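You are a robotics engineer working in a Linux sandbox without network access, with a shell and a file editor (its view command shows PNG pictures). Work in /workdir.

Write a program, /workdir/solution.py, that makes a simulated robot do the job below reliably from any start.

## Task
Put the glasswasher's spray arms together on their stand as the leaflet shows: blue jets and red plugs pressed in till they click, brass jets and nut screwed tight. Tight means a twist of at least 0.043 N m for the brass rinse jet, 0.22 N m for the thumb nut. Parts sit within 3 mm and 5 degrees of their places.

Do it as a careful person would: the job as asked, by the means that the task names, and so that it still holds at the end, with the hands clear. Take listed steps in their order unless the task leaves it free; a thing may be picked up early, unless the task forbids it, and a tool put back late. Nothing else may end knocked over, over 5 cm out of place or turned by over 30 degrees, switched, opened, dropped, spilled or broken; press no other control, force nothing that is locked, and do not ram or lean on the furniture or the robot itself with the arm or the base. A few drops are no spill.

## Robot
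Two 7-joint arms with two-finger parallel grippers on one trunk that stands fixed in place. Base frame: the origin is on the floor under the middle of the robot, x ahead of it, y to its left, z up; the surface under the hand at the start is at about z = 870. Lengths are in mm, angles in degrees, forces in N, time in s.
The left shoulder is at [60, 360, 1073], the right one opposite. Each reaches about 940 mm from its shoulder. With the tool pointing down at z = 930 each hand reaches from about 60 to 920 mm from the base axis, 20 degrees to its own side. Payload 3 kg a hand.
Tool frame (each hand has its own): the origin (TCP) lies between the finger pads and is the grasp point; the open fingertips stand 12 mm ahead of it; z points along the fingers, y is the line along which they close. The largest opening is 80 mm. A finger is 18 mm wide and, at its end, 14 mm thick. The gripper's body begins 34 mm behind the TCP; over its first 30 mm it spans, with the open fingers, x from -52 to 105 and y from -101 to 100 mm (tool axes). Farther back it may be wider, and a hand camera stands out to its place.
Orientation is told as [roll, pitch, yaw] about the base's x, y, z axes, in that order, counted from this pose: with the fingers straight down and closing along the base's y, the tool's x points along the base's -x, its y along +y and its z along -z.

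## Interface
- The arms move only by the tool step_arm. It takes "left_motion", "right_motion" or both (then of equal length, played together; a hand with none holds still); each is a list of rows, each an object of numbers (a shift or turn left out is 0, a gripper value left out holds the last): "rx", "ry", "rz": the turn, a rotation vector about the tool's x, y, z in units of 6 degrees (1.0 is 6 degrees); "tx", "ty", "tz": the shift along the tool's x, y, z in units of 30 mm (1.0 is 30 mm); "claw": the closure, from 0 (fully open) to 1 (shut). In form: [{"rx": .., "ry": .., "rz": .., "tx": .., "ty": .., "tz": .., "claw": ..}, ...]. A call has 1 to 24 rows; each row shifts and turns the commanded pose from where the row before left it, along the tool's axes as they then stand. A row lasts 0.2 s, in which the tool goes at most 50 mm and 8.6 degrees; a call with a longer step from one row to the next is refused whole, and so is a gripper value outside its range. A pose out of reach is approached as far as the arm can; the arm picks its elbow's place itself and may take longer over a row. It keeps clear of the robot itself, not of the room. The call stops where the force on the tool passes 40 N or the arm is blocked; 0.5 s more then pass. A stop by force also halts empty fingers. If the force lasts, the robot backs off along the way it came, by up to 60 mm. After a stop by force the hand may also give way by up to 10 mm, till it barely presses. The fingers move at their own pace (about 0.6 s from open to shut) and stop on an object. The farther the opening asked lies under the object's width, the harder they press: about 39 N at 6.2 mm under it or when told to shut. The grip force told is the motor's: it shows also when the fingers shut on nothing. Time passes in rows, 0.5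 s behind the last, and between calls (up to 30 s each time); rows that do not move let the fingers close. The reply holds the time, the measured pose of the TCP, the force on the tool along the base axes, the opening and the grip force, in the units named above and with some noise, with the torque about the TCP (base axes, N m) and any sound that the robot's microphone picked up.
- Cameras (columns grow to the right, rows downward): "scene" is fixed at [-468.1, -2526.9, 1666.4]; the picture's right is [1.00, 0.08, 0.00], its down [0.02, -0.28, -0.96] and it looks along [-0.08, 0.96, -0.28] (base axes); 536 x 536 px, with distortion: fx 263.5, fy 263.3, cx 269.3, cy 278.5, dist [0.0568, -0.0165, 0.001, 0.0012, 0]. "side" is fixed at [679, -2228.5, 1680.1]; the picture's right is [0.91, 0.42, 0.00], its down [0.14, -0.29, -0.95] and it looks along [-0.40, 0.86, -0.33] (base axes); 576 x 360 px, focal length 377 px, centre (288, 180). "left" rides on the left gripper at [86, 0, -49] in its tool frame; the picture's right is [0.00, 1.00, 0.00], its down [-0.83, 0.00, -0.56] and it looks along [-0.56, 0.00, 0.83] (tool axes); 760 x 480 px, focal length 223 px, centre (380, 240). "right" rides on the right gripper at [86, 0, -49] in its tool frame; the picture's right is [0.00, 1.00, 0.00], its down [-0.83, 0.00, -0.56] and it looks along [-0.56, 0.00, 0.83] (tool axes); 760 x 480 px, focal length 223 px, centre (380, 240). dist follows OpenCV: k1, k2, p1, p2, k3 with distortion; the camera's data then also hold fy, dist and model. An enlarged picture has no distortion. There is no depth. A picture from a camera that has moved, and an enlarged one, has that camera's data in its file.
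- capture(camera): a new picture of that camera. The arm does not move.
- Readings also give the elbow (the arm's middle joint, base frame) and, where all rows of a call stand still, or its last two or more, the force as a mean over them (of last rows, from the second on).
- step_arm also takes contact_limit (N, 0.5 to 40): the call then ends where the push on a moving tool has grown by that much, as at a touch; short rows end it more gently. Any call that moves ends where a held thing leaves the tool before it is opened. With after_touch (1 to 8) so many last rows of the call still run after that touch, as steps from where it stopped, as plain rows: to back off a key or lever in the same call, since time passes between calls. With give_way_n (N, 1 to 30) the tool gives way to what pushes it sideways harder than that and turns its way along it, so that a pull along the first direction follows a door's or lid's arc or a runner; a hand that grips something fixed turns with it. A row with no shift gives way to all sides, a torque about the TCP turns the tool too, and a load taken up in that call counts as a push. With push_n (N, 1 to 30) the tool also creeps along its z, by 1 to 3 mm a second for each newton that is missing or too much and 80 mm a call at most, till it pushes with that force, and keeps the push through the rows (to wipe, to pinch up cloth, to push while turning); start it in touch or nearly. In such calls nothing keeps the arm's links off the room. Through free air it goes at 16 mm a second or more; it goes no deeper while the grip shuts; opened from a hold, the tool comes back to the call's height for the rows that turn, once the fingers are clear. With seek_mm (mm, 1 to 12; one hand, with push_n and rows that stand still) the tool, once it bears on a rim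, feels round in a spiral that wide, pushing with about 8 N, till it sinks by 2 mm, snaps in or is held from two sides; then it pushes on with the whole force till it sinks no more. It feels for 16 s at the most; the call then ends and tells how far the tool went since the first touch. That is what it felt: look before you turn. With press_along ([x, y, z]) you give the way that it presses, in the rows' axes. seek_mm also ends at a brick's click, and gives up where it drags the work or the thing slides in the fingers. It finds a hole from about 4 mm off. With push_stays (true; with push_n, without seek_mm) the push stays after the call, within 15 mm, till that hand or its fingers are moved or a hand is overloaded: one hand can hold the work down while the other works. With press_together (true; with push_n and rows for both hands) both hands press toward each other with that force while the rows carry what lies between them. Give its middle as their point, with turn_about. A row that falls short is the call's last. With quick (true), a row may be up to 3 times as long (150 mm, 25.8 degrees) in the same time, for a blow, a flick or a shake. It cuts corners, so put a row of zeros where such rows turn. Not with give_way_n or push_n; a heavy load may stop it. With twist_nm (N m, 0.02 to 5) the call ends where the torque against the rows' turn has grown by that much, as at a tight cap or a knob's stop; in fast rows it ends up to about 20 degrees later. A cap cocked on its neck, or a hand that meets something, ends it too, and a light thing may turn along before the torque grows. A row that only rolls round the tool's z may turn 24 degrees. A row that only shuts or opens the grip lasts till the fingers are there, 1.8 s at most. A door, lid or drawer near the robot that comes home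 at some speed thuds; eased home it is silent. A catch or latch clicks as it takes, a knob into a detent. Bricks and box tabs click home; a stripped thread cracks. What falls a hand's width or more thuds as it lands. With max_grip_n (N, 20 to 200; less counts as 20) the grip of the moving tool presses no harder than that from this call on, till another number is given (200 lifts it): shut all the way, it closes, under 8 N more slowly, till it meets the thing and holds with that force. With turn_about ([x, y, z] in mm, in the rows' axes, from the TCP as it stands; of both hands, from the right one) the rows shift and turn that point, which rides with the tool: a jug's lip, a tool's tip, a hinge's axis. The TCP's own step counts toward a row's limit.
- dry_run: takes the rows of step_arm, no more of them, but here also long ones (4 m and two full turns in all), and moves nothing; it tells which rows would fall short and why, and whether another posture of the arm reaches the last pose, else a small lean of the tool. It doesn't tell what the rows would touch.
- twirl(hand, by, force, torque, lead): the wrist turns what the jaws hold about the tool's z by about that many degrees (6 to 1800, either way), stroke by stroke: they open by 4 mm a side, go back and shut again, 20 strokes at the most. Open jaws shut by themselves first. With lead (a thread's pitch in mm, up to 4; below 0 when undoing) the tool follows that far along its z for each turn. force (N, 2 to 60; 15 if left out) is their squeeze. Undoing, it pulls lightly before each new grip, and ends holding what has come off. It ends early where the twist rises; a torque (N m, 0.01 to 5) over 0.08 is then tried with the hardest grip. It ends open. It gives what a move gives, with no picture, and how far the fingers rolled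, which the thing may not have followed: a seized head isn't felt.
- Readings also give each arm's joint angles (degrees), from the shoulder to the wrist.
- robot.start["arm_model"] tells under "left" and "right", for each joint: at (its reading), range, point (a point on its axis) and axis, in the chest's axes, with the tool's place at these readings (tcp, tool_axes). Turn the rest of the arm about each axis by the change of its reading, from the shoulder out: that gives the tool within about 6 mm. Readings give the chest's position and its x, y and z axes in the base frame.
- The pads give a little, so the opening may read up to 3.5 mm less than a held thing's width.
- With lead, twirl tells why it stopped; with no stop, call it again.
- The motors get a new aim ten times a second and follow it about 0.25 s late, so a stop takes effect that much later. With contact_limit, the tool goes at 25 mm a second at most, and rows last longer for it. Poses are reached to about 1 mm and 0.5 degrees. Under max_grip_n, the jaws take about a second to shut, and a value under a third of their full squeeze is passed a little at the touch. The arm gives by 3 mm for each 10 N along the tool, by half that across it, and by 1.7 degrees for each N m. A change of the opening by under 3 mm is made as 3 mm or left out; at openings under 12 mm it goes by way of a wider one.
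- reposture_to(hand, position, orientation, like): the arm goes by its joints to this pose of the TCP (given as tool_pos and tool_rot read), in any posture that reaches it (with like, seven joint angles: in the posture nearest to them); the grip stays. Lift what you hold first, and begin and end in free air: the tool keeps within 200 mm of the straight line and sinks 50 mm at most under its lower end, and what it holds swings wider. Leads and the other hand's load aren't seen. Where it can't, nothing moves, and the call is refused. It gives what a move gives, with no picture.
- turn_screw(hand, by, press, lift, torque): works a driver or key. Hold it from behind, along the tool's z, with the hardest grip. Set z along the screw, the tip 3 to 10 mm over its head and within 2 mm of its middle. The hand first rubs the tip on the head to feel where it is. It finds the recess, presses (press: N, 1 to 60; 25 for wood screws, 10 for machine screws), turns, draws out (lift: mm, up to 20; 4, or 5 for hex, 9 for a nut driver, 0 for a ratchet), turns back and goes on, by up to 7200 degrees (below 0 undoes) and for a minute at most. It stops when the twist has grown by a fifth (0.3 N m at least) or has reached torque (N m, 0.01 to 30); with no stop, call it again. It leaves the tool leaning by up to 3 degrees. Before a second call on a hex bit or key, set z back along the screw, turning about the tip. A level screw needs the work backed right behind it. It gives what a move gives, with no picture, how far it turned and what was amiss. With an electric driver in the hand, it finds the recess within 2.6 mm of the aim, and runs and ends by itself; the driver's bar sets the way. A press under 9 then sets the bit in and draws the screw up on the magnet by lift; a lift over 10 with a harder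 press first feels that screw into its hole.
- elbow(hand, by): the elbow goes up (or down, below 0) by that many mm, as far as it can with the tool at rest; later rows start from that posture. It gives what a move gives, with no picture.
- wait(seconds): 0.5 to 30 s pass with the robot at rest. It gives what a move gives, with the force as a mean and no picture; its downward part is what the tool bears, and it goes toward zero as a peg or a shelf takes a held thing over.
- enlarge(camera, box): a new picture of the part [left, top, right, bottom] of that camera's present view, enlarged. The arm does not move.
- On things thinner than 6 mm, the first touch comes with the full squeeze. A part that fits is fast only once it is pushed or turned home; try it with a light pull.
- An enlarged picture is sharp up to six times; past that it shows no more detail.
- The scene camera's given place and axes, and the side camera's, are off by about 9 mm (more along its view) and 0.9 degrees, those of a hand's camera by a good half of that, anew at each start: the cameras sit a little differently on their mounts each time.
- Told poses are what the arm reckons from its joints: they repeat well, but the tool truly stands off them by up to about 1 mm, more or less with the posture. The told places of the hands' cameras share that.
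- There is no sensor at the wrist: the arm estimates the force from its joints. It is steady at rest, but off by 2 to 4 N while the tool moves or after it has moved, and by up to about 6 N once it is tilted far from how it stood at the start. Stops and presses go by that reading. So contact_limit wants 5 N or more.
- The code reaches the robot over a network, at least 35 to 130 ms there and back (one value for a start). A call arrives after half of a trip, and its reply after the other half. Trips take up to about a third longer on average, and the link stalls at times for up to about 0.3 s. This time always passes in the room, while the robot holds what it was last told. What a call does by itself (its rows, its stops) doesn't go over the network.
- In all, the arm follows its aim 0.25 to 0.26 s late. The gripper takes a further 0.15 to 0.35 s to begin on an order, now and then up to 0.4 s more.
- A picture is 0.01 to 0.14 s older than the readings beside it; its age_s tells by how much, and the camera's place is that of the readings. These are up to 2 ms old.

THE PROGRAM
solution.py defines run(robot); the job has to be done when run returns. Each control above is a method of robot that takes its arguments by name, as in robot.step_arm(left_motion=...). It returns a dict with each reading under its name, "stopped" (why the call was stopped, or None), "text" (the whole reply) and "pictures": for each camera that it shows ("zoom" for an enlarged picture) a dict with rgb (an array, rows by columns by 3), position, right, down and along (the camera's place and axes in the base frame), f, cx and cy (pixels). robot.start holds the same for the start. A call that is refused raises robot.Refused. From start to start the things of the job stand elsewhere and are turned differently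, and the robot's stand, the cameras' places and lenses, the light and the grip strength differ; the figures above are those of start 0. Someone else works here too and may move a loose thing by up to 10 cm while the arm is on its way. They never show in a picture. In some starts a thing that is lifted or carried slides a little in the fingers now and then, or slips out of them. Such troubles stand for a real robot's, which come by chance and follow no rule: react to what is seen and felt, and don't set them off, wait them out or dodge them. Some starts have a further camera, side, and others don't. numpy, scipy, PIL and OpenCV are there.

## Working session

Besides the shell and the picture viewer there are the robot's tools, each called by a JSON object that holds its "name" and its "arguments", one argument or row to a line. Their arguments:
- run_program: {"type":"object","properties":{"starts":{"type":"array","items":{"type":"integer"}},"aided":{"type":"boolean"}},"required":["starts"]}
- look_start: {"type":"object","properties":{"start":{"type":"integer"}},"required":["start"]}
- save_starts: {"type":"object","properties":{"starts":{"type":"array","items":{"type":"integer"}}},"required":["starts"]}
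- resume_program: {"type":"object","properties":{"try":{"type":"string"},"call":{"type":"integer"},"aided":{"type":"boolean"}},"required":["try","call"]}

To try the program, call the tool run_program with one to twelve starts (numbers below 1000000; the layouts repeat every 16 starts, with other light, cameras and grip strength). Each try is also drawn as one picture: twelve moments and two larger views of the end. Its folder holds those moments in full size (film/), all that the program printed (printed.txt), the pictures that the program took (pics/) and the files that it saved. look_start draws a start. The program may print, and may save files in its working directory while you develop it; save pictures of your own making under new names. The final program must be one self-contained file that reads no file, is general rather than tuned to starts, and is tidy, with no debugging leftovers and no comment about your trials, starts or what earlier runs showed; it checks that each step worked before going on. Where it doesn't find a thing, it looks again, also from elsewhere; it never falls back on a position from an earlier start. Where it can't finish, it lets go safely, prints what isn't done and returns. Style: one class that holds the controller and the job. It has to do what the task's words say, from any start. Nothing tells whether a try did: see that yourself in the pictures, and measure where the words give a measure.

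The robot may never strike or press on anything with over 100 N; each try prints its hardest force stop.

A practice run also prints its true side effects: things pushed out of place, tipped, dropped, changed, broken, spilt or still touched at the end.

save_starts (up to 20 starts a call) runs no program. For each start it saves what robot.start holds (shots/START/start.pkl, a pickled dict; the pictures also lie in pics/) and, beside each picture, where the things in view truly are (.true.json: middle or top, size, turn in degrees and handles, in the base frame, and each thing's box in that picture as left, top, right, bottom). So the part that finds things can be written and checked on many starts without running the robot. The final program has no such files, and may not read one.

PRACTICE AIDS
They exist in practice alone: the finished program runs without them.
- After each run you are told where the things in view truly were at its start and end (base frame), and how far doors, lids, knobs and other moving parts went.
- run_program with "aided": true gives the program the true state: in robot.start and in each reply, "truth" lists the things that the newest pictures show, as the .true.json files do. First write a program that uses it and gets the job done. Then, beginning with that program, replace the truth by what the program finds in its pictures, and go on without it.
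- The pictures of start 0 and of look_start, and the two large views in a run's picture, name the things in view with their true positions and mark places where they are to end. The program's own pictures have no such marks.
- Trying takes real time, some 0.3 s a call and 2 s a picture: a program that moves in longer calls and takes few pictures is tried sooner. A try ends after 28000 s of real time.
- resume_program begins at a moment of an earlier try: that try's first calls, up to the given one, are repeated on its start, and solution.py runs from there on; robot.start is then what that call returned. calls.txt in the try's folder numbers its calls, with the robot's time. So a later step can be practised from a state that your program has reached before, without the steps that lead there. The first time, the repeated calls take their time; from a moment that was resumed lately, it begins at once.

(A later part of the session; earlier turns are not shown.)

```bash
cd /workdir; sed -n 1,420p /tmp/all.py
```

```text
"""Assemble the glasswasher's spray arms on their stand, in the order of the leaflet.

The hand cameras find the parts by fitting models of them to the edges in the pictures. Grips and
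paths are planned on a height map of the bench, and each step is checked before the next one.

Lengths are in mm and angles in degrees. The jaws always close level, so a hand's pose is
(x, y, z, pitch, yaw). A body is a record of a model and its 4 x 4 frame.
"""
from itertools import product
from types import SimpleNamespace as Record

import cv2
import numpy as np
from numpy.linalg import inv, norm
from scipy.spatial.transform import Rotation


# ---------------------------------------------------------------- geometry

def rigid(x=0, y=0, z=0, rx=0, ry=0, rz=0):
    """Frames made of a shift and a rotation vector. The arguments may be arrays."""
    values = np.stack(np.broadcast_arrays(x, y, z, rx, ry, rz), -1).astype(float)
    flat = values.reshape(-1, 6)
    frames = np.tile(np.eye(4), (len(flat), 1, 1))
    frames[:, :3, :3] = Rotation.from_rotvec(flat[:, 3:], degrees=True).as_matrix()
    frames[:, :3, 3] = flat[:, :3]
    return frames.reshape(values.shape[:-1] + (4, 4))


def rotate(frames, vectors):
    return vectors @ np.swapaxes(frames[..., :3, :3], -1, -2)


def carry(frames, points):
    return rotate(frames, points) + frames[..., None, :3, 3]


def unit(vectors):
    return vectors / (norm(vectors, axis=-1, keepdims=True) + 1e-9)


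def dot(a, b):
    return (a * b).sum(-1)


def wrap(angle, period=360):
    return (angle + period / 2) % period - period / 2


def heading(vectors):
    return np.degrees(np.arctan2(vectors[..., 1], vectors[..., 0]))


def tilt(frame):
    """The angle between a frame's z and the vertical."""
    return np.degrees(np.arccos(np.clip(frame[2, 2], -1, 1)))


def span(low, high, step):
    return np.linspace(low, high, max(2, int(np.ceil((high - low) / step)) + 1))


def around(reach, step):
    return np.arange(-round(reach / step), round(reach / step) + 1) * step


def grid(*axes):
    """All combinations of the given values, one row for each axis."""
    return np.array(np.meshgrid(*axes, indexing='ij'), float).reshape(len(axes), -1)


def perimeter(polygon, step):
    corners = np.array(polygon, float)
    return np.vstack([np.linspace(a, b, int(norm(b - a) / step) + 1, endpoint=False)
                      for a, b in zip(corners, np.roll(corners, -1, 0))])


def thin(rows, most):
    return rows[np.linspace(0, len(rows) - 1, min(most, len(rows))).astype(int)]


def in_batches(function, *arrays):
    """Apply a function to a few rows of the arrays at a time, which saves memory."""
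    return np.concatenate([function(*(rows[first:first + 200] for rows in arrays))
                           for first in range(0, len(arrays[0]), 200)])


def tool_frame(poses):
    x, y, z, pitch, yaw = np.moveaxis(np.asarray(poses, float), -1, 0)
    return rigid(x, y, z, rz=yaw) @ rigid(ry=pitch + 180)


def raised(pose, lift):
    return pose + np.array([0, 0, lift, 0, 0])


# ---------------------------------------------------------------- models

def circles(profile, step):
    """Points and tangents of the circles about z that pass through the given (r, z)."""
    r, z, angle = np.array([(r, z, angle) for r, z in profile for angle in np.linspace(
        0, 2 * np.pi, int(2 * np.pi * r / step) + 1, endpoint=False)]).T
    return np.c_[r * np.cos(angle), r * np.sin(angle), z, -np.sin(angle), np.cos(angle), 0 * z]


def lathe(profile, x=0, faint=()):
    """A turned solid. Its (r, z) profile runs anticlockwise; faint corners show no edge."""
    profile = np.array(profile, float)
    radius, bottom, top = profile[:, 0].max(), profile[:, 1].min(), profile[:, 1].max()
    section = np.zeros((int((top - bottom + 2) * 10), int((radius + 1) * 10)), np.uint8)
    cv2.fillPoly(section, [np.rint((profile - [0, bottom - 1]) * 10).astype(np.int32)], 1)
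    spacing = np.sqrt(radius) / 2.5
    flanks = [(r0 + (r1 - r0) * t, z0 + (z1 - z0) * t, (r1 - r0) / (z1 - z0))
              for (r0, z0), (r1, z1) in zip(profile, profile[1:]) if z1 > z0
              for t in span(0.15, 0.85, spacing / (z1 - z0))]
    rims = circles([corner for i, corner in enumerate(profile) if corner[0] and i not in faint], spacing)
    return Record(at=np.array([x, 0, 0.0]), profile=profile, radius=radius, bottom=bottom, top=top,
                  section=cv2.erode(section, np.ones((5, 5), np.uint8)) > 0,
                  rims=rims, flanks=np.array(flanks), surface=circles(perimeter(profile, 0.7), 0.7)[:, :3])


def model(lathes=(), blocks=(), lines=(), **traits):
    """A thing made of turned solids, blocks (two corners) and drawn lines (two ends)."""
    faces = [grid(span(low[0], high[0], 0.7), span(low[1], high[1], 0.7), [low[2], high[2]]).T
             for low, high in blocks if lathes]
    marks = [np.r_[a + t * (b - a), unit(b - a)] for a, b in np.array(lines, float) for t in span(0, 1, 0.1)]
    return Record(**traits, lathes=lathes, blocks=np.array(blocks, float), lines=np.reshape(marks, (-1, 6)),
                  surface=np.vstack([np.empty((0, 3))] + [s.surface + s.at for s in lathes] + faces))


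def crown(shape, most, solids=slice(None)):
    """The edges round the tops of a model's solids, which show from anywhere above."""
    return thin(np.vstack([s.rims[s.rims[:, 2] == s.top] + np.r_[s.at, 0, 0, 0] for s in shape.lathes[solids]]), most)


def head_of(kind):
    """A part without its stem, which a socket hides."""
    profile = kind.lathes[0].profile
    return model([lathe([(0, 0), *profile[profile[:, 1] >= 0][1:]])], band=kind.band) if kind.stem else kind


def with_insert(shape, kind, socket):
    """An arm's model with one more jet or plug in it."""
    head = lathe(head_of(kind).lathes[0].profile + [0, kind.seat], socket, faint=(1,))
    return model([*shape.lathes, head], shape.blocks, band=shape.band)


def body(shape, frame):
    return Record(model=shape, frame=frame)


def changed(record, **values):
    return Record(**{**vars(record), **values})


def position(thing):
    return thing.frame[:3, 3]


def middle(part):
    """The middle of the band by which a part is gripped."""
    return position(part) + part.frame[:3, 2] * np.mean(part.model.band)


def askew(part):
    """Tell whether a part neither stands nor lies squarely."""
    return abs(wrap(tilt(part.frame), 90)) > 5


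def leaning(tilts, headings):
    """Turns that lean z by each of the tilts toward each of the headings."""
    by, toward = grid(tilts, headings)
    return rigid(rz=toward) @ rigid(ry=by)


def sockets(profile, radii):
    return [lathe(profile, side * radius, faint=(0, 1)) for radius in radii for side in (1, -1)]


def hub(bore, chamfer, radius, top):
    return lathe([(bore, 0), (radius, 0), (radius, top), (chamfer, top), (bore, top + bore - chamfer)], faint=(0,))


UPRIGHT, INVERTED, LYING = leaning([0], [0]), leaning([180], [0]), leaning([90], range(0, 360, 15))
ANY_STANCE = (UPRIGHT, INVERTED, LYING, leaning((20, 40, 65, 115, 140, 160), range(0, 360, 45)))
EITHER_END_UP = (UPRIGHT, LYING[:12], leaning([22], range(0, 360, 45)))
FLAT = (UPRIGHT, leaning([15], range(0, 360, 90)))
ANY_HEADING = (rigid(rz=np.arange(0, 180, 1.5)),)
ANY_COLOUR = [((0, 0, 0), (360, 1, 9))]


def kind_of(name, lathes, blocks=(), count=1, vivid=True, stances=ANY_STANCE, stem=0, arm=None, proud=0,
            twist=None, nozzle=False, **traits):
    """A kind of part.

    colours  ranges of hue (shifted by 30 degrees, so that red does not wrap), saturation and value
    vivid    whether the colour alone gives it away
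    nozzle   whether its tip shows a dark hole
    least    the likeness from which it counts as found
    band     the heights between which it is gripped
    seat     the height of its origin when it is home, over the board or over its arm's underside
    stem     how far it reaches into its socket; these lie at radii along its arm
    proud    how far over its seat it rests until it is pressed or screwed home
    slack    how far over that it may be let go
    twist    how it is screwed tight
    lever    how far from its hub an arm is pushed round, and lag the angle by which it trails the fingers
    """
    return model(lathes, blocks, name=name, count=count, vivid=vivid, stances=stances, stem=stem, arm=arm,
                 proud=proud, twist=twist, nozzle=nozzle, radius=lathes[0].radius, **traits)


STAND = model([lathe([(0, 0), (65, 0), (65, 12.8), (61, 16.9), (0, 16.9)]),
               lathe([(0, 16.9), (22, 16.9), (20, 40), (0, 40)]),
               lathe([(0, 40), (8, 40), (8, 107.5), (6.6, 109.4), (3.9, 109.4), (3.9, 125), (2.8, 127.4),
                      (0, 127.4)], faint=(1, 4))],
              name='stand', colours=[((242, 0.35, 0), (262, 0.75, 1.9))], band=(110, 127.4), top=127.4)
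RING = kind_of('white ring', [hub(8.5, 9.5, 18, 8)], colours=[((0, 0, 1.6), (360, 0.2, 9))], vivid=False,
               least=0.55, stances=FLAT, band=(0, 8), seat=40, slack=55)
WIDE_ARM = kind_of('wide arm', [hub(8.3, 9.9, 22.9, 22.2)]
                   + sockets([(4.3, 16), (8.5, 16), (8.5, 23.2), (5.3, 23.2), (4.3, 22.3)], (45.5, 75.5, 105.5))
                   + sockets([(6.7, 16), (11, 16), (11, 23.2), (7.6, 23.2), (6.7, 22.3)], (136,)),
                   [((-151, -14, 0), (-20, 14, 16)), ((20, -14, 0), (151, 14, 16))], colours=ANY_COLOUR,
                   vivid=False, least=0.42, stances=ANY_HEADING, band=(0, 22.2), seat=48, slack=45, lever=121,
                   lag=0.3)
BLUE_JET = kind_of('blue jet', [lathe([(0, -6), (3.2, -6), (4.1, -4.9), (4.1, 0), (7.5, 0), (7.5, 10), (4, 13.5),
                                       (0, 13.5)])], count=6,
                   colours=[((236, 0.585, 0.6), (262, 1, 9)), ((236, 0.7, 0.15), (266, 1, 9))], least=0.33,
                   band=(0, 10), seat=23.2, stem=6, arm=WIDE_ARM, radii=(45.5, 75.5, 105.5), proud=1, slack=2.5,
                   nozzle=True)
PLUG = kind_of('red plug', [lathe([(0, -6), (5.6, -6), (6.5, -4.9), (6.5, 0), (10.5, 0), (10.5, 8.8), (9, 10.4),
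                                   (0, 10.4)])], count=2, colours=[((20, 0.6, 0.5), (41, 1, 9))], least=0.35,
               band=(0, 8.8), seat=23.2, stem=6, arm=WIDE_ARM, radii=(136,), proud=1, slack=2.5)
SLEEVE = kind_of('green sleeve', [hub(8.5, 9.5, 13.5, 22)], colours=[((135, 0.38, 0.1), (195, 1, 9))], least=0.42,
                 stances=EITHER_END_UP, band=(0, 22), seat=70.2, slack=25)
NARROW_ARM = kind_of('narrow arm', [hub(8.5, 10, 17, 16)]
                     + sockets([(4.35, 12), (7.5, 12), (7.5, 18.7), (5, 18.7), (4.35, 18)], (62, 132)),
                     [((-145, -8, 0), (-15, 8, 12)), ((15, -8, 0), (145, 8, 12))], colours=ANY_COLOUR,
                     vivid=False, least=0.45, stances=ANY_HEADING, band=(0, 16), seat=92.2, slack=8, lever=97,
                     lag=1.1)
BRASS_JET = kind_of('brass jet', [lathe([(0, -5.5), (3, -5.5), (4, -4.3), (4, 0), (7.5, 0), (7.5, 10), (4, 13.5),
                                         (0, 13.5)])], count=4, colours=[((42, 0.47, 0.15), (92, 1, 9))], least=0.33,
                    band=(0, 10), seat=18.7, stem=5.5, arm=NARROW_ARM, radii=(62, 132), proud=4, slack=0.2,
                    twist=dict(force=15, torque=0.07, lead=1.25), nozzle=True)
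WASHER = kind_of('washer', [lathe([(4.5, 0), (14, 0), (14, 3), (4.5, 3)], faint=(0,))],
                 colours=[((0, 0, 0.6), (360, 0.3, 9))], vivid=False, least=0.58, stances=FLAT, band=(0, 3),
                 seat=109.4, slack=6)
NUT = kind_of('thumb nut', [lathe([(4.35, 0), (10.5, 0), (10.5, 6), (17, 6), (17, 18), (4.35, 18)])],
              colours=[((0, 0, 0), (360, 0.5, 0.7))], least=0.24, band=(6, 18), seat=112.4, proud=7.6, slack=4,
              twist=dict(force=20, torque=0.3, lead=1.25))
LEAFLET_ORDER = (RING, WIDE_ARM, BLUE_JET, PLUG, SLEEVE, NARROW_ARM, BRASS_JET, WASHER, NUT)
ARMS = (WIDE_ARM, NARROW_ARM)

# Blocks on the board as (x from, x to, y from, y to, top), relative to the foot of the stand.
TABLE_TOP, HOLDER_TOP = -8, 9
HOLDERS = ((54, 76, -300, -150), (-1, 21, 150, 260), (54, 76, 150, 260), (-5, 25, 285, 315), (50, 80, 285, 315),
           (-6, 16, -136, -114), (-3, 13, -258, -242))
BOARD = ((-90, 178, -360, 360, 0), *((*holder, HOLDER_TOP) for holder in HOLDERS))
PINS = ((-3, 13, -133, -117, 17), (1, 9, -254, -246, 16))
# The bench round the board holds bottles, cloths and plates. The hands stay over these blocks.
KEEP_OUT = ((185, 700, -900, -325, 285), (270, 700, -900, 900, 55), (330, 700, -900, 900, 260),
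            (-250, 700, 440, 900, 30))
# The leaflet leans back. Its face begins a little way up from where its plane meets the table.
LEAFLET_LEAN, LEAFLET_HEIGHT, LEAFLET_GAP = 31, 268, 7.8


# ---------------------------------------------------------------- the robot's shape

SIDES = {'left': 1, 'right': -1}
CAMERA_MOUNT = rigid(86, 0, -49, ry=-34.17) @ rigid(rz=90)
PAD_HALF_WIDTH, PAD_TOP, PAD_TIP, FULL_OPENING = 8.75, -5.3, 12.3, 80


def extrusion(polygon, low, high, step, jaw=False):
    """Points of an (x, z) outline drawn out along y. A last column tells how they move with the jaws."""
    points = np.array([(x, y, z, jaw) for x, z in perimeter(polygon, step) for y in span(low, high, step)])
    return np.vstack([points, points * [1, -1, 1, -1]])


def rectangle(x0, x1, z0, z1):
    return (x0, z0), (x1, z0), (x1, z1), (x0, z1)


FINGERS = np.vstack([
    extrusion(rectangle(-PAD_HALF_WIDTH, PAD_HALF_WIDTH, PAD_TOP, PAD_TIP), 0, 14.2, 2.5, True),
    extrusion(rectangle(-7, 7, -22, -10), 11, 18, 4, True),
    extrusion(rectangle(-8, 8, -34, -20), 12, 25, 4, True)])
HAND = np.vstack([
    extrusion([(-15, -34), (15, -34), (26, -90), (-26, -90)], 0, 88, 9),
    extrusion([(-17, -46), (17, -46), (26, -90), (-26, -90)], 94, 99, 9),
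    extrusion(rectangle(-52, -30, -84, -46), 0, 15, 9),
    extrusion([(72, -54), (93, -40), (105, -57), (84, -72)], 0, 18, 9)])


def jaws(opening):
    """The hand as its own camera sees it, with the edges of the pads as lines."""
    inner, half = opening / 2, PAD_HALF_WIDTH
    blocks = [((-9.5, inner - 0.3, -6), (9.5, inner + 15, 13)), ((-11, inner + 6, -34), (11, inner + 28, -5))]
    lines = [((half, inner + 9.4, -4), (half, inner + 9.4, 7)),
             ((1 - half, inner + 8.4, PAD_TOP), (half - 1, inner + 8.4, PAD_TOP)),
             ((-half, inner + 1.5, PAD_TOP), (-half, inner + 7, PAD_TOP)),
             ((half, inner + 3, PAD_TOP), (half, inner + 8, PAD_TOP)),
             ((half, inner + 2, 9.3), (half, inner + 8, 9.3))]
    blocks, lines = (np.vstack([pairs, np.multiply(pairs, [1, -1, 1])]) for pairs in (blocks, lines))
    return model(blocks=[*blocks, ((-17, -101, -90), (17, 101, -33))]), model(lines=lines)


def posture(hand, poses):
    """The arm with its elbow up: its room to the nearest limit, and points on its wrist and forearm."""
    def across(vectors, axes):
        return unit(vectors - axes * dot(vectors, axes)[..., None])

    frames, shoulder = tool_frame(poses), np.array([60, 360 * SIDES[hand], 1073])
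    axis = frames[..., :3, 2]
    flange = frames[..., :3, 3] - 207 * axis
    forearm = unit(flange - shoulder)
    for _ in range(4):
        inward = -across(forearm, axis)
        wrist = flange + 88 * inward
        line, reach = unit(wrist - shoulder), norm(wrist - shoulder, axis=-1)
        bend = np.arccos(np.clip((reach ** 2 + 393 ** 2 - 327 ** 2) / (2 * 393 * reach), -1, 1))[..., None] + 0.21
        forearm = line * np.cos(bend) - across(np.array([0, 0, 1.0]), line) * np.sin(bend)
    hinge, azimuth = np.cross(inward, axis), heading(line)
    joint5 = np.degrees(np.arccos(np.clip(dot(hinge, unit(np.cross(line, [0, 0, 1.0]))), -1, 1)))
    joint6 = np.degrees(np.arctan2(-dot(forearm, inward), dot(forearm, axis)))
    joint7 = np.degrees(np.arctan2(dot(inward, frames[..., :3, 1]), dot(inward, frames[..., :3, 0])))
    nominal = poses[..., 4] - azimuth
    joint7 = SIDES[hand] * (nominal + wrap(joint7 - nominal))
    room = np.min([708 - reach, reach - 270, 115 - joint5, 2 * (joint6 - 10), joint7 + 197, 107 - joint7], 0)
    centres = ([flange + step * axis for step in (-20, 30, 75)]
               + [wrist + side * hinge - back * forearm for side in (-70, 0, 70) for back in (0, 60)]
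               + [wrist - back * forearm for back in (120, 180, 240, 300)])
    return room, np.stack(centres, -2)


# ---------------------------------------------------------------- pictures
# Frames are given in the camera's axes here; view.room and view.tool lead there.

def project(view, points):
    return points[..., :2] / np.maximum(points[..., 2:], 1) * view.focal + view.centre


def back_project(view, pixels, level):
    """The points of the room, at this height, that the pixels show."""
    camera = inv(view.room)
    rays = rotate(camera, np.c_[(pixels - view.centre) / view.focal, np.ones(len(pixels))])
    return camera[:3, 3] + rays * (level - camera[2, 3]) / np.minimum(rays[:, 2:], -0.05)


def sample(image, pixels):
    """The nearest pixels' values; outside the picture, those of its border."""
    column = np.clip(pixels[..., 0] + 0.5, 0, image.shape[1] - 1).astype(int)
    row = np.clip(pixels[..., 1] + 0.5, 0, image.shape[0] - 1).astype(int)
    return image[row, column]


def in_sight(view, points, others):
    """Tell which points lie in the picture and are hidden by none of the other bodies."""
    pixels = project(view, points)
    seen = (points[:, 2] > 20) & ((pixels > 3) & (pixels < np.array(view.soft.shape[1::-1]) - 4)).all(1)
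    for other in others:
        back = inv(other.frame)
        index = np.flatnonzero(seen)
        start = carry(back, points[index])
        way, length = unit(back[:3, 3] - start), norm(points[index], axis=1)
        for corners in other.model.blocks:
            hits = (corners[:, None] - start) / (way + 1e-12)
            enter, leave = hits.min(0).max(1), hits.max(0).min(1)
            seen[index[np.minimum(leave, length) > np.maximum(enter, 0) + 0.5]] = False
        for solid in other.model.lathes:
            size = np.hypot(solid.radius, (solid.top - solid.bottom) / 2)
            offset = solid.at + [0, 0, (solid.top + solid.bottom) / 2] - start
            along = dot(offset, way)
            near = (dot(offset, offset) - along ** 2 < size ** 2) & (along > -size) & (along < length)
            steps = np.maximum(along[near, None] + np.linspace(-size, size, 48), 0)
            x, y, z = np.moveaxis(start[near, None] + way[near, None] * steps[..., None] - solid.at, -1, 0)
            inside = sample(solid.section, np.stack([np.hypot(x, y), z - solid.bottom + 1], -1) * 10)
            seen[index[near][inside.any(1)]] = False
    return seen


def outline(view, shape, frame, others, most=400, streaks=False):
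    """The visible edges of a model, as rows of a point and a tangent in the model's own axes.

    With streaks, the lines along its round faces that light and shade follow take their place.
    """
    edges = [shape.lines]
    for solid in shape.lathes:
        eye = inv(frame)[:3, 3] - solid.at
        r, z, slope = solid.flanks.T
        cosine = (r + slope * (eye[2] - z)) / (np.hypot(eye[0], eye[1]) + 1e-6)
        own = [] if streaks else [solid.rims]
        for side in span(-0.8, 0.8, 0.3) if streaks else (1, -1):
            angle = np.arctan2(eye[1], eye[0]) + side * np.arccos(np.clip(cosine, -1, 1))
            c, s = np.cos(angle), np.sin(angle)
            own.append(np.c_[r * c, r * s, z, slope * c, slope * s, np.ones_like(z)][abs(cosine) < 1])
        edges.append(np.vstack(own) + np.r_[solid.at, 0, 0, 0])
    edges = np.vstack(edges)
    edges = thin(edges[in_sight(view, carry(frame, edges[:, :3]), [])], 2 * most)
    return thin(edges[in_sight(view, carry(frame, edges[:, :3]), [body(shape, frame), *others])], most)


def image_edges(view, edges, frames):
    """Where the edges fall in the picture, and their directions there."""
    points, tangents = carry(frames, edges[:, :3]), rotate(frames, edges[:, 3:])
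    return project(view, points), unit(tangents[..., :2] * points[..., 2:] - points[..., :2] * tangents[..., 2:])


def edge_field(view, blur):
    """The direction of the picture's edges at this scale, as a doubled angle of length 0 to 1."""
    blur = 2 ** (round(2 * np.log2(max(blur, 0.7))) / 2)
    if blur not in view.fields:
        smooth = cv2.GaussianBlur(view.soft, (0, 0), 0.6 * blur)
        dx, dy = (cv2.Sobel(smooth, -1, *axis, scale=1 / 8) for axis in ((1, 0), (0, 1)))
        xx, yy, xy = ((a * b).sum(2) for a, b in ((dx, dx), (dy, dy), (dx, dy)))
        field = np.dstack([yy - xx, -2 * xy]) / (xx + yy + 25 / (1 + 0.36 * blur ** 2))[..., None]
        field = cv2.GaussianBlur(field, (0, 0), 0.6 * blur)
        field[[0, -1]] = field[:, [0, -1]] = 0
        view.fields[blur] = field
    return view.fields[blur]
```

```bash
cd /workdir; sed -n 420,880p /tmp/all.py
```

```text
def agreement(view, edges, frames, blur):
    """How well the picture's edges follow a model's in each of the frames: 1 at best."""
    pixels, ways = image_edges(view, edges, frames)
    field, (c, s) = sample(edge_field(view, blur), pixels), np.moveaxis(ways, -1, 0)
    return (field[..., 0] * (c * c - s * s) + field[..., 1] * 2 * c * s).sum(-1) / max(len(edges), 12)


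def colour_mask(view, shape, scale=2):
    """The pixels of a kind's colour, with the gaps that highlights leave at this scale filled in."""
    size = 2 * int(max(1.7 * scale, 3)) + 1
    if (shape.name, size) not in view.masks:
        mask = np.max([cv2.inRange(view.hsv, *colour) for colour in shape.colours], 0)
        mask = cv2.morphologyEx(mask, cv2.MORPH_CLOSE, cv2.getStructuringElement(cv2.MORPH_ELLIPSE, (size, size)))
        view.masks[shape.name, size] = np.pad(mask[1:-1, 1:-1] > 0, 1)
    return view.masks[shape.name, size]


def nearest_edges(view, pixels, normals, window):
    """Search along the normals for the picture's edges; give their places and their strength."""
    offsets = around(window + 1, 0.5)
    across = np.c_[-normals[:, 1], normals[:, 0]]
    profile = 0
    for side in (-1.5, 0, 1.5):
        spots = (pixels + side * across)[:, None] + normals[:, None] * offsets[:, None]
        profile += cv2.remap(view.soft, spots.astype(np.float32), None, cv2.INTER_LINEAR,
                             borderMode=cv2.BORDER_REPLICATE) / 3
    slope = norm(profile[:, 2:] - profile[:, :-2], axis=2)
    before, here, after, offsets = slope[:, :-2], slope[:, 1:-1], slope[:, 2:], offsets[2:-2]
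    peaks = here * ((here > before) & (here >= after))
    best = np.arange(len(pixels)), np.argmax(peaks * np.exp(-1.5 * (offsets / window) ** 2), 1)
    a, b, c = before[best], here[best], after[best]
    offset = offsets[best[1]] + 0.5 * np.clip((a - c) / (2 * (a - 2 * b + c) - 1e-6), -0.5, 0.5)
    return pixels + normals * offset[:, None], np.clip((peaks[best] - 3) / 10, 0, 1)


def sighting(view, shape, place, others):
    """A model in a picture. place gives its frame from the values that are to be found."""
    return Record(view=view, model=shape, place=place, others=others)


def edges_of(seen, values, most=400):
    return outline(seen.view, seen.model, seen.place(values), seen.others, most)


def pixels_per_mm(seen, edges, values):
    return seen.view.focal / np.median(carry(seen.place(values), edges[:, :3])[:, 2])


def best_of(seen, guess, trials, tolerance):
    """Of the trial values (columns) near a guess, those that agree best with the picture."""
    edges = edges_of(seen, guess, 100)
    if not len(edges):
        return guess
    blur = tolerance * pixels_per_mm(seen, edges, guess)
    return trials[:, in_batches(lambda frames: agreement(seen.view, edges, frames, blur), seen.place(trials)).argmax()]


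def fit(sightings, guess, spread, start=None, windows=(7, 5, 3.5, 2.5)):
    """The values that lay the models' edges on the pictures', held to the guess within spread."""
    guess = np.array(guess, float)
    values = guess if start is None else start
    stiffness = 4 / np.array(spread, float) ** 2
    nudges = np.c_[np.zeros(len(guess)), 0.01 * np.eye(len(guess))]
    for window in windows:
        matches = []
        for seen in sightings:
            edges = edges_of(seen, values)
            if len(edges):
                pixels, ways = image_edges(seen.view, edges, seen.place(values))
                normals = ways[:, ::-1] * [1, -1]
                matches.append((seen, edges[:, :3], normals, *nearest_edges(seen.view, pixels, normals, window)))
        for _ in range(3):
            curvature, gradient = np.diag(stiffness), stiffness * (values - guess)
            for seen, points, normals, targets, strength in matches:
                pixels = project(seen.view, carry(seen.place(values[:, None] + nudges), points))
                errors = dot(pixels - targets, normals)
                slopes = (errors[1:] - errors[0]) / 0.01
                weighted = slopes * strength / (1 + (3 * errors[0] / window) ** 2)
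                curvature, gradient = curvature + weighted @ slopes.T, gradient + weighted @ errors[0]
            values = values - np.linalg.solve(curvature, gradient)
    return values


def quality(seen, values):
    """The share of a model's visible edges that the picture shows at their place."""
    edges = edges_of(seen, values)
    if not len(edges):
        return 0
    return agreement(seen.view, edges, seen.place(values), 0.15 * pixels_per_mm(seen, edges, values))


# ---------------------------------------------------------------- finding parts
# From here on a part's frame is given in the axes of the room, or of the tool while it is held.

def refit(view, axes, part, others, spread, trials=None, tolerance=1.5):
    """Shift and turn a part about its middle till it fits a view. Gives it anew, with a score."""
    pivot = rigid(*middle(part))
    seen = sighting(view, part.model, lambda v: axes @ pivot @ rigid(*v) @ inv(pivot) @ part.frame, others)
    values = np.zeros(6) if trials is None else best_of(seen, np.zeros(6), trials, tolerance)
    scale = view.focal / max((axes @ pivot)[2, 3], 20)
    values = fit([seen], np.zeros(6), spread, values, np.clip(scale * np.array([2, 1.2, 0.7, 0.4]), 2, 12))
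    return changed(part, frame=inv(axes) @ seen.place(values), score=quality(seen, values))


def surest(parts):
    return max(parts, key=lambda part: part.score, default=None)


def track(view, axes, part, others, spread, trials, tolerance):
    """Refit a part both from where it was and from the best of the trials. The better fit counts."""
    return surest(refit(view, axes, part, others, spread, *search) for search in ((), (trials, tolerance)))


def trials_for(part, frames):
    """The shifts and turns about a part's middle, as columns, that bring it to these frames."""
    pivot = rigid(*middle(part))
    moves = inv(pivot) @ frames @ inv(part.frame) @ pivot
    return np.c_[moves[:, :3, 3], Rotation.from_matrix(moves[:, :3, :3]).as_rotvec(degrees=True)].T


def propped(view, arm, others):
    """Refit an arm that may have fallen onto something, by scattered trials. Its score is marked down for that.

    Steep trials are left out, and so are those that show it edge-on, which any straight line would match.
    """
    best, most = changed(arm, score=0), evidence(view, arm, others)
    top, scatter = rigid(z=arm.kind.band[1]), np.random.default_rng(0)
    for reach in (2, 2, 1, 2, 1, 0.5, 1, 0.5, 0.25, 0.25):
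        depth, *moves = reach * scatter.normal(0, (5, 2.5, 2.5, 2.5, 12, 2, 2), (3000, 7)).T
        sight = unit(middle(best) - inv(view.room)[:3, 3])
        frames = rigid(*np.outer(sight, depth)) @ best.frame @ top @ rigid(*moves) @ inv(top)
        ways = np.c_[[0, 0, 1], -sight]
        frames = frames[(frames[:, :3, 2] @ ways > np.minimum((0.87, 0.35), best.frame[:3, 2] @ ways)).all(1)]
        found = refit(view, view.room, best, others, (4, 4, 8, 8, 8, 8), trials_for(best, frames), max(reach, 0.6))
        shown = evidence(view, found, others)
        if shown > most and tilt(found.frame) < 32:
            best, most = found, shown
    return changed(best, score=0.85 * best.score)


def scale_at(view, frame):
    return view.focal / max((view.room @ frame)[2, 3], 20)


def coverage(view, part, shifts):
    """How well a part's silhouette covers the patch of its colour under each shift: about 1 at best."""
    points = carry(view.room @ part.frame, part.model.surface)
    centre, scale = points.mean(0), scale_at(view, part.frame)
    cells = np.rint(project(view, centre + 0.92 * (points - centre)) / (0.8 * scale))
    cells = np.unique(cells @ [1, 1j]).view(float).reshape(-1, 2) * 0.8 * scale
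    moves = project(view, centre + rotate(view.room, shifts)) - project(view, centre)
    hits = (2.0 * sample(colour_mask(view, part.kind, scale), cells + moves[:, None]) - 0.9).sum(1)
    return np.maximum(hits, 0) * unit(centre)[2] ** 2 / (6 * part.kind.radius ** 2)


def streakiness(view, part):
    """How well light and shade follow a part's round faces: 0 to 2."""
    frame = view.room @ part.frame
    return 1 + agreement(view, outline(view, part.model, frame, [], 100, True), frame, 0.3 * scale_at(view, part.frame))


def evidence(view, part, others):
    """The length of the picture's edges that a part accounts for, in lengths of its circumference."""
    frame, scale = view.room @ part.frame, scale_at(view, part.frame)
    edges = outline(view, part.model, frame, others)
    cells = np.rint(image_edges(view, edges, frame)[0] / (1.5 * scale))
    edges = edges[np.unique(cells @ [1, 1j], return_index=True)[1]]
    return max(agreement(view, edges, frame, 0.15 * scale), 0) * len(edges) / (5 * part.kind.radius)


def wrong_way_round(view, part):
    """Tell whether the end that a jet turns to the camera belies its stance. Only the tip has a dark hole."""
    frame, solid = view.room @ part.frame, part.kind.lathes[0]
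    facing = -dot(unit(frame[:3, 3]), frame[:3, 2])
    if not part.kind.nozzle or abs(facing) < 0.5:
        return False
    end = solid.top if facing > 0 else solid.bottom
    inner, outer = (sample(view.soft, project(view, carry(frame, circles([(r, end)], 0.3)[:, :3]))).max(1)
                    for r in (0.9, 2.6))
    return (np.percentile(inner, 20) < 0.87 * np.median(outer)) != (facing > 0)


def first_guesses(view, kind, stances, point, reach):
    """The likeliest few of these stances, each shifted to where it suits the view best."""
    pixel, scale = project(view, carry(view.room, point[None])), scale_at(view, rigid(*point))
    shifts = back_project(view, pixel + scale * grid(*[around(reach, 1.25)] * 2).T, point[2]) - point
    shape, moves, guesses = head_of(kind) if stances is UPRIGHT else kind, rigid(*shifts.T), []
    for stance in stances:
        part = Record(kind=kind, model=shape, frame=rigid(*point) @ stance @ rigid(z=-np.mean(kind.band)),
                      fitted=False, stagings=0)
        edges = outline(view, shape, view.room @ part.frame, [], 70) if kind.vivid else crown(kind, 70)
        scores = agreement(view, edges, view.room @ moves @ part.frame, scale)
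        if kind.vivid:
            scores = (1 + scores) * coverage(view, part, shifts)
        part.frame = moves[scores.argmax()] @ part.frame
        part.score = scores.max() * (streakiness(view, part) if kind.vivid else 1)
        guesses.append(part)
    return sorted(guesses, key=lambda part: -part.score)[:5 if kind.vivid else 2]


def likeness(view, part, others):
    """How surely a view shows a part just so."""
    if part.kind.vivid:
        covered = coverage(view, part, np.zeros((1, 3)))[0] * (0.5 if wrong_way_round(view, part) else 1)
        return 0.5 * np.sqrt(evidence(view, part, others)) * covered * streakiness(view, part)
    tops = carry(view.room @ part.frame, crown(part.model, 70)[:, :3] * [0.9, 0.9, 1] + [0, 0, 0.5])
    shown = in_sight(view, tops, others) & sample(colour_mask(view, part.kind), project(view, tops))
    return part.score * shown.mean() ** 0.3


# ---------------------------------------------------------------- the job

VIEWPOINTS = (20, 215, 0), (-170, 200, 0), (20, 330, -90), (-30, 60, 50), (-20, 0, -90)  # x, y, yaw from the stand
HOVER = 45  # how far over its work a hand waits and looks
EYE_HEIGHT = 60  # how far over a seat the camera must be to judge it
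RELEASE = 8  # how far the jaws open to let go
PAD_GIVE = 1.2  # how much less than a held part's width the opening reads
DETOUR = 10  # what a plan's cost rises by if the part has to be put down and gripped anew
PATIENCE = 10  # how many setbacks one part may take
SETBACKS = RuntimeError, ValueError
WORK_HEADING = 90  # how the arms stand while they are filled
MAP_CORNER, MAP_SHAPE = np.array([0, -800]), (1600, 1250)
LINK_UNDERSIDE = np.array([(0, 0, -52)] + [(40 * np.cos(a), 40 * np.sin(a), -36) for a in np.arange(8) * np.pi / 4])


def height(relief, points):
    return sample(relief, points[..., :2] - MAP_CORNER)


def headroom(relief, points):
    return (points[..., 2] - height(relief, points)).min(-1)


def stamp_blocks(relief, blocks, origin):
    for x0, x1, y0, y1, top in blocks:
        (c0, r0), (c1, r1) = np.rint(np.maximum(origin[:2] + [[x0, y0], [x1, y1]] - MAP_CORNER, 0)).astype(int)
        relief[r0:r1 + 1, c0:c1 + 1] = np.maximum(relief[r0:r1 + 1, c0:c1 + 1], origin[2] + top)


def stamp_points(relief, points):
    column, row = np.clip(np.rint(points[:, :2] - MAP_CORNER), 0, np.array(MAP_SHAPE[::-1]) - 1).astype(int).T
    np.maximum.at(relief, (row, column), points[:, 2].astype(np.float32))


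def spread_jaws(points, opening):
    """The hand's points in the tool's axes at these openings."""
    return points[:, :3] + points[:, 3:] * [0, 0.5, 0] * np.asarray(opening)[..., None, None]


def clearance(relief, points, poses, opening):
    """How high the hand's points stay over a relief at each of these poses."""
    return in_batches(lambda frames, openings: headroom(relief, carry(frames, spread_jaws(points, openings))),
                      tool_frame(poses), np.broadcast_to(opening, len(poses)))


def motion_rows(frames):
    """The rows of step_arm that lead from each frame to the next."""
    steps = inv(frames[:-1]) @ frames[1:]
    values = np.c_[steps[:, :3, 3] / 30, Rotation.from_matrix(steps[:, :3, :3]).as_rotvec(degrees=True) / 6]
    return [dict(zip(('tx', 'ty', 'tz', 'rx', 'ry', 'rz'), row)) for row in values.tolist()]


def side_of(y):
    return 'left' if y > 0 else 'right'


def cheapest(plans):
    return min((plan for plan in plans if plan and plan.cost < np.inf), key=lambda plan: plan.cost, default=None)


def centre_of(part):
    solid = part.kind.lathes[0]
    return position(part) + part.frame[:3, 2] * (solid.top + solid.bottom) / 2


def purchase(part, poses):
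    """How well the pads would cover a part's band from these poses: 0 to 1."""
    low, high = part.kind.band
    band = position(part) + span(low, high, (high - low) / 10)[:, None] * part.frame[:3, 2]
    x, _, z = np.moveaxis(carry(inv(tool_frame(poses)), band), -1, 0)
    inside = np.min([PAD_HALF_WIDTH - abs(x), z - PAD_TOP, PAD_TIP - z], 0)
    return np.minimum(np.clip(inside / min(2.5, (high - low) / 4), 0, 1).mean(-1) * max((high - low) / 13, 1), 1)


def upright_pitch(held):
    """The pitch of the hand at which the part that it holds stands upright."""
    return np.degrees(np.arctan2(held.frame[0, 2], -held.frame[2, 2]))


def gripped(grip):
    """The part as a grip will hold it, centred and squared by the jaws."""
    part = changed(grip.part, frame=inv(tool_frame(grip.pose)) @ grip.part.frame)
    axis, centre = part.frame[:3, 2], centre_of(part)
    turn = np.degrees(np.cross(axis, unit(axis * ([0, 1, 0] if abs(axis[1]) > 0.7 else [1, 0, 1]))))
    flip = 180 * (part.kind.stances is EITHER_END_UP and axis[2] > 0)
    frame = rigid(*centre * [1, 0, 1], ry=flip) @ rigid(0, 0, 0, *turn) @ rigid(*-centre) @ part.frame
    return changed(part, model=part.kind, frame=frame, hand=grip.hand, width=grip.width, square=grip.square,
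                   socket=None, misses=0)


class Job:
    """Controls the robot and does the job. A step that goes wrong raises one of SETBACKS."""

    def __init__(self, robot):
        self.robot = robot
        self.readings = dict(robot.start)
        self.yaws = {hand: robot.start[hand + '_tool_rot'][2] for hand in SIDES}
        self.mounts = {hand: CAMERA_MOUNT for hand in SIDES}  # how the cameras sit on the hands
        self.offsets = {hand: np.zeros(3) for hand in SIDES}  # what brings the two arms' readings together
        self.whites = {hand: np.median(robot.start['pictures'][hand]['rgb'], (0, 1)) * 0.6 for hand in SIDES}
        self.bench = self.stand = self.leaflet = self.map = None
        self.calibrated = self.finished = False
        self.hemmed_in = False  # whether the next part has turned out to offer no good grip
        self.parts = []  # on the bench or on the stand
        self.held = None  # the part in the jaws
        self.pending = None  # the part that is in its place, but not yet found to be home
        self.lifted = []  # the kinds of the parts that have been picked up, and so may have fallen
        self.done = []  # the kinds of the parts that are home
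        self.dead_ends = []  # poses at which something went wrong
        self.phantoms = []  # places at which a closer look showed no part

    # ------------------------------------------------------------ controls and readings

    def command(self, name, **arguments):
        try:
            reply = getattr(self.robot, name)(**arguments)
        except self.robot.Refused as refusal:
            raise RuntimeError(f'{name} was refused: {refusal}') from refusal
        self.readings.update(reply)
        return reply

    def pose(self, hand):
        _, pitch, yaw = self.readings[hand + '_tool_rot']
        return np.r_[self.readings[hand + '_tool_pos'] + self.offsets[hand], pitch,
                     self.yaws[hand] + wrap(yaw - self.yaws[hand])]

    def tool(self, hand):
        return tool_frame(self.pose(hand)) @ rigid(rx=-self.readings[hand + '_tool_rot'][0])

    def camera(self, hand):
        return self.tool(hand) @ self.mounts[hand]

    def opening(self, hand):
        return self.readings[hand + '_gripper_width']

    def joints(self, hand):
        return self.readings[hand + '_joint angles']

    def set_jaws(self, hand, opening):
        self.command('step_arm', **{hand + '_motion': [{'claw': float(np.clip(1 - opening / FULL_OPENING, 0, 1))}]})

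    def glide(self, hand, *stops, step=40.0, **limits):
        """Move in straight lines through the stops. Gives the last reply, which may tell of a stop."""
        poses = [self.pose(hand)]
        for stop in stops:
            change = stop - poses[-1]
            count = int(max(norm(change[:3]) / step, norm(change[3:]) / 8)) + 1
            poses += list(np.linspace(poses[-1], stop, count + 1)[1:])
        last = norm((poses[-1] - poses[-2])[:3])
        if last > 8:
            poses.insert(-1, poses[-1] + (poses[-2] - poses[-1]) * 3 / last)
        rows = motion_rows(np.array([self.tool(hand), *tool_frame(poses[1:])]))
        for first in range(0, len(rows), 24):
            reply = self.command('step_arm', **{hand + '_motion': rows[first:first + 24]}, **limits)
            yaws = np.array(poses[first:first + 25])[:, 4]
            self.yaws[hand] = yaws[abs(wrap(yaws - self.readings[hand + '_tool_rot'][2])).argmin()]
            if reply['stopped']:
                break
        return reply

    def move(self, hand, *stops, **options):
        """Glide, and make sure that the hand got there."""
        stopped = self.glide(hand, *stops, **options)['stopped']
        if stopped or norm(self.pose(hand) - stops[-1]) > 4:
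            self.dead_ends.append(stops[-1])
            raise RuntimeError(f'the {hand} hand did not get through: {stopped or "out of reach"}')

    # ------------------------------------------------------------ the height map

    def furniture(self):
        """The heights of what loose parts may rest on."""
        relief = np.full(MAP_SHAPE, self.bench[2] + TABLE_TOP, np.float32)
        stamp_blocks(relief, BOARD, self.stand)
        stamp_points(relief, STAND.surface + self.stand)
        return relief

    def chart(self, target=None):
        """Draw up the heights of everything but the part to be gripped, with margins of three widths."""
        relief = self.furniture()
        ground = cv2.erode(relief, np.ones((3, 3)))
        tops = ground.copy()
        stamp_blocks(relief, PINS, self.stand)
        stamp_blocks(relief, KEEP_OUT, self.bench)
        low, high = self.leaflet.model.blocks[0]
        stamp_points(relief, carry(self.leaflet.frame, grid([0], span(low[1], high[1], 0.7),
                                                            span(low[2], high[2], 1.3)).T))
        for part in self.parts:
            points = part.model.surface
            if part is target:
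                points = points[norm(points[:, :2], axis=1) > part.kind.radius + 0.5]
            for heights in (relief, tops)[:1 + part.fitted]:
                stamp_points(heights, carry(part.frame, points))
        close, near, wide = (cv2.dilate(relief, np.ones((size, size))) for size in (3, 11, 29))
        self.map = Record(ground=ground, tops=tops, close=close, near=near, wide=wide)

    def hand_room(self, poses, opening):
        return clearance(self.map.near, HAND, poses, opening) - 3

    def arm_room(self, hand, poses):
        """The room to the arm's limits; below zero also where the wrist or forearm would touch."""
        room, centres = posture(hand, poses)
        points = (centres[..., None, :] + LINK_UNDERSIDE).reshape(*room.shape, -1, 3)
        return np.minimum(room, 5 * (headroom(self.map.wide, points) - 3))

    def in_view(self, poses, target, hover):
        """Tell whether the camera, that much over these poses, has a free line to the target."""
        cameras = (tool_frame(poses) @ CAMERA_MOUNT)[:, :3, 3] + [0, 0, hover]
        line = target + unit(cameras - target)[:, None] * span(24, 100, 4)[:, None]
        return headroom(self.map.close, line) > 0

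    def shortfall(self, poses, *openings):
        """How much higher these poses must be for the hand to touch nothing at any of the openings."""
        rooms = [clearance(self.map.close, FINGERS, poses, opening) - 0.7 for opening in openings]
        return -np.min([*rooms, self.hand_room(poses, openings[-1])], 0)

    def rate(self, hand, poses, hover):
        """The poses with their yaw wound to suit this arm, and what speaks against each.

        That is little room for the arm, there or that much higher, reaching across, or an earlier failure.
        """
        side = SIDES[hand]
        easy = heading(poses[:, :2] - [60, 360 * side]) - 45 * side
        poses = np.c_[poses[:, :4], easy + wrap(poses[:, 4] - easy)]
        room = np.minimum(self.arm_room(hand, poses), self.arm_room(hand, raised(poses, hover)))
        cost = (0.25 * np.maximum(30 - room, 0) + 0.01 * np.maximum(-side * poses[:, 1], 0)
                + 0.01 * abs(poses[:, 4] - easy - 30 * side) + 0.03 * abs(poses[:, 3]))
        failures = sum(norm((poses - pose) * [1, 1, 0, 2, 1], axis=1) < 25 for pose in self.dead_ends)
        return poses, np.where((room > 0) & (failures < 4), cost + 15 * failures, np.inf)

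    # ------------------------------------------------------------ paths

    def path(self, hand, stops, relief):
        """Poses that take the wrist straight from stop to stop and the hand over the relief, or None."""
        poses = [stops[0]]
        for ends in map(np.array, zip(stops, stops[1:])):
            change, axes = ends[1] - ends[0], tool_frame(ends)[:, :3, 2]
            count = 4 * (int(max(norm(change[:2]) / 36, norm(change[3:]) / 7.5)) + 1) + 1
            leg = np.linspace(*ends, count)
            leg[:, :2] += 207 * (tool_frame(leg)[:, :3, 2] - np.linspace(*axes, count))[:, :2]
            poses += list(leg[1:])
        poses = np.array(poses)
        points = [spread_jaws(np.vstack([FINGERS[::3], HAND]), self.opening(hand))]
        if self.held and self.held.hand == hand:
            points.append(carry(self.held.frame, thin(self.held.model.surface, 600)))
        links = (posture(hand, poses)[1][:, :, None] + LINK_UNDERSIDE).reshape(len(poses), -1, 3)
        needed = poses[:, 2] - np.minimum(headroom(relief, carry(tool_frame(poses), np.vstack(points))) - 14,
                                          headroom(self.map.wide, links) - 3)
        needed[[0, -1]] = np.maximum(needed[[0, -1]], poses[[0, -1], 2])
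        levels = np.array([needed[max(i - 3, 0):i + 4].max() for i in range(0, len(poses), 4)])
```

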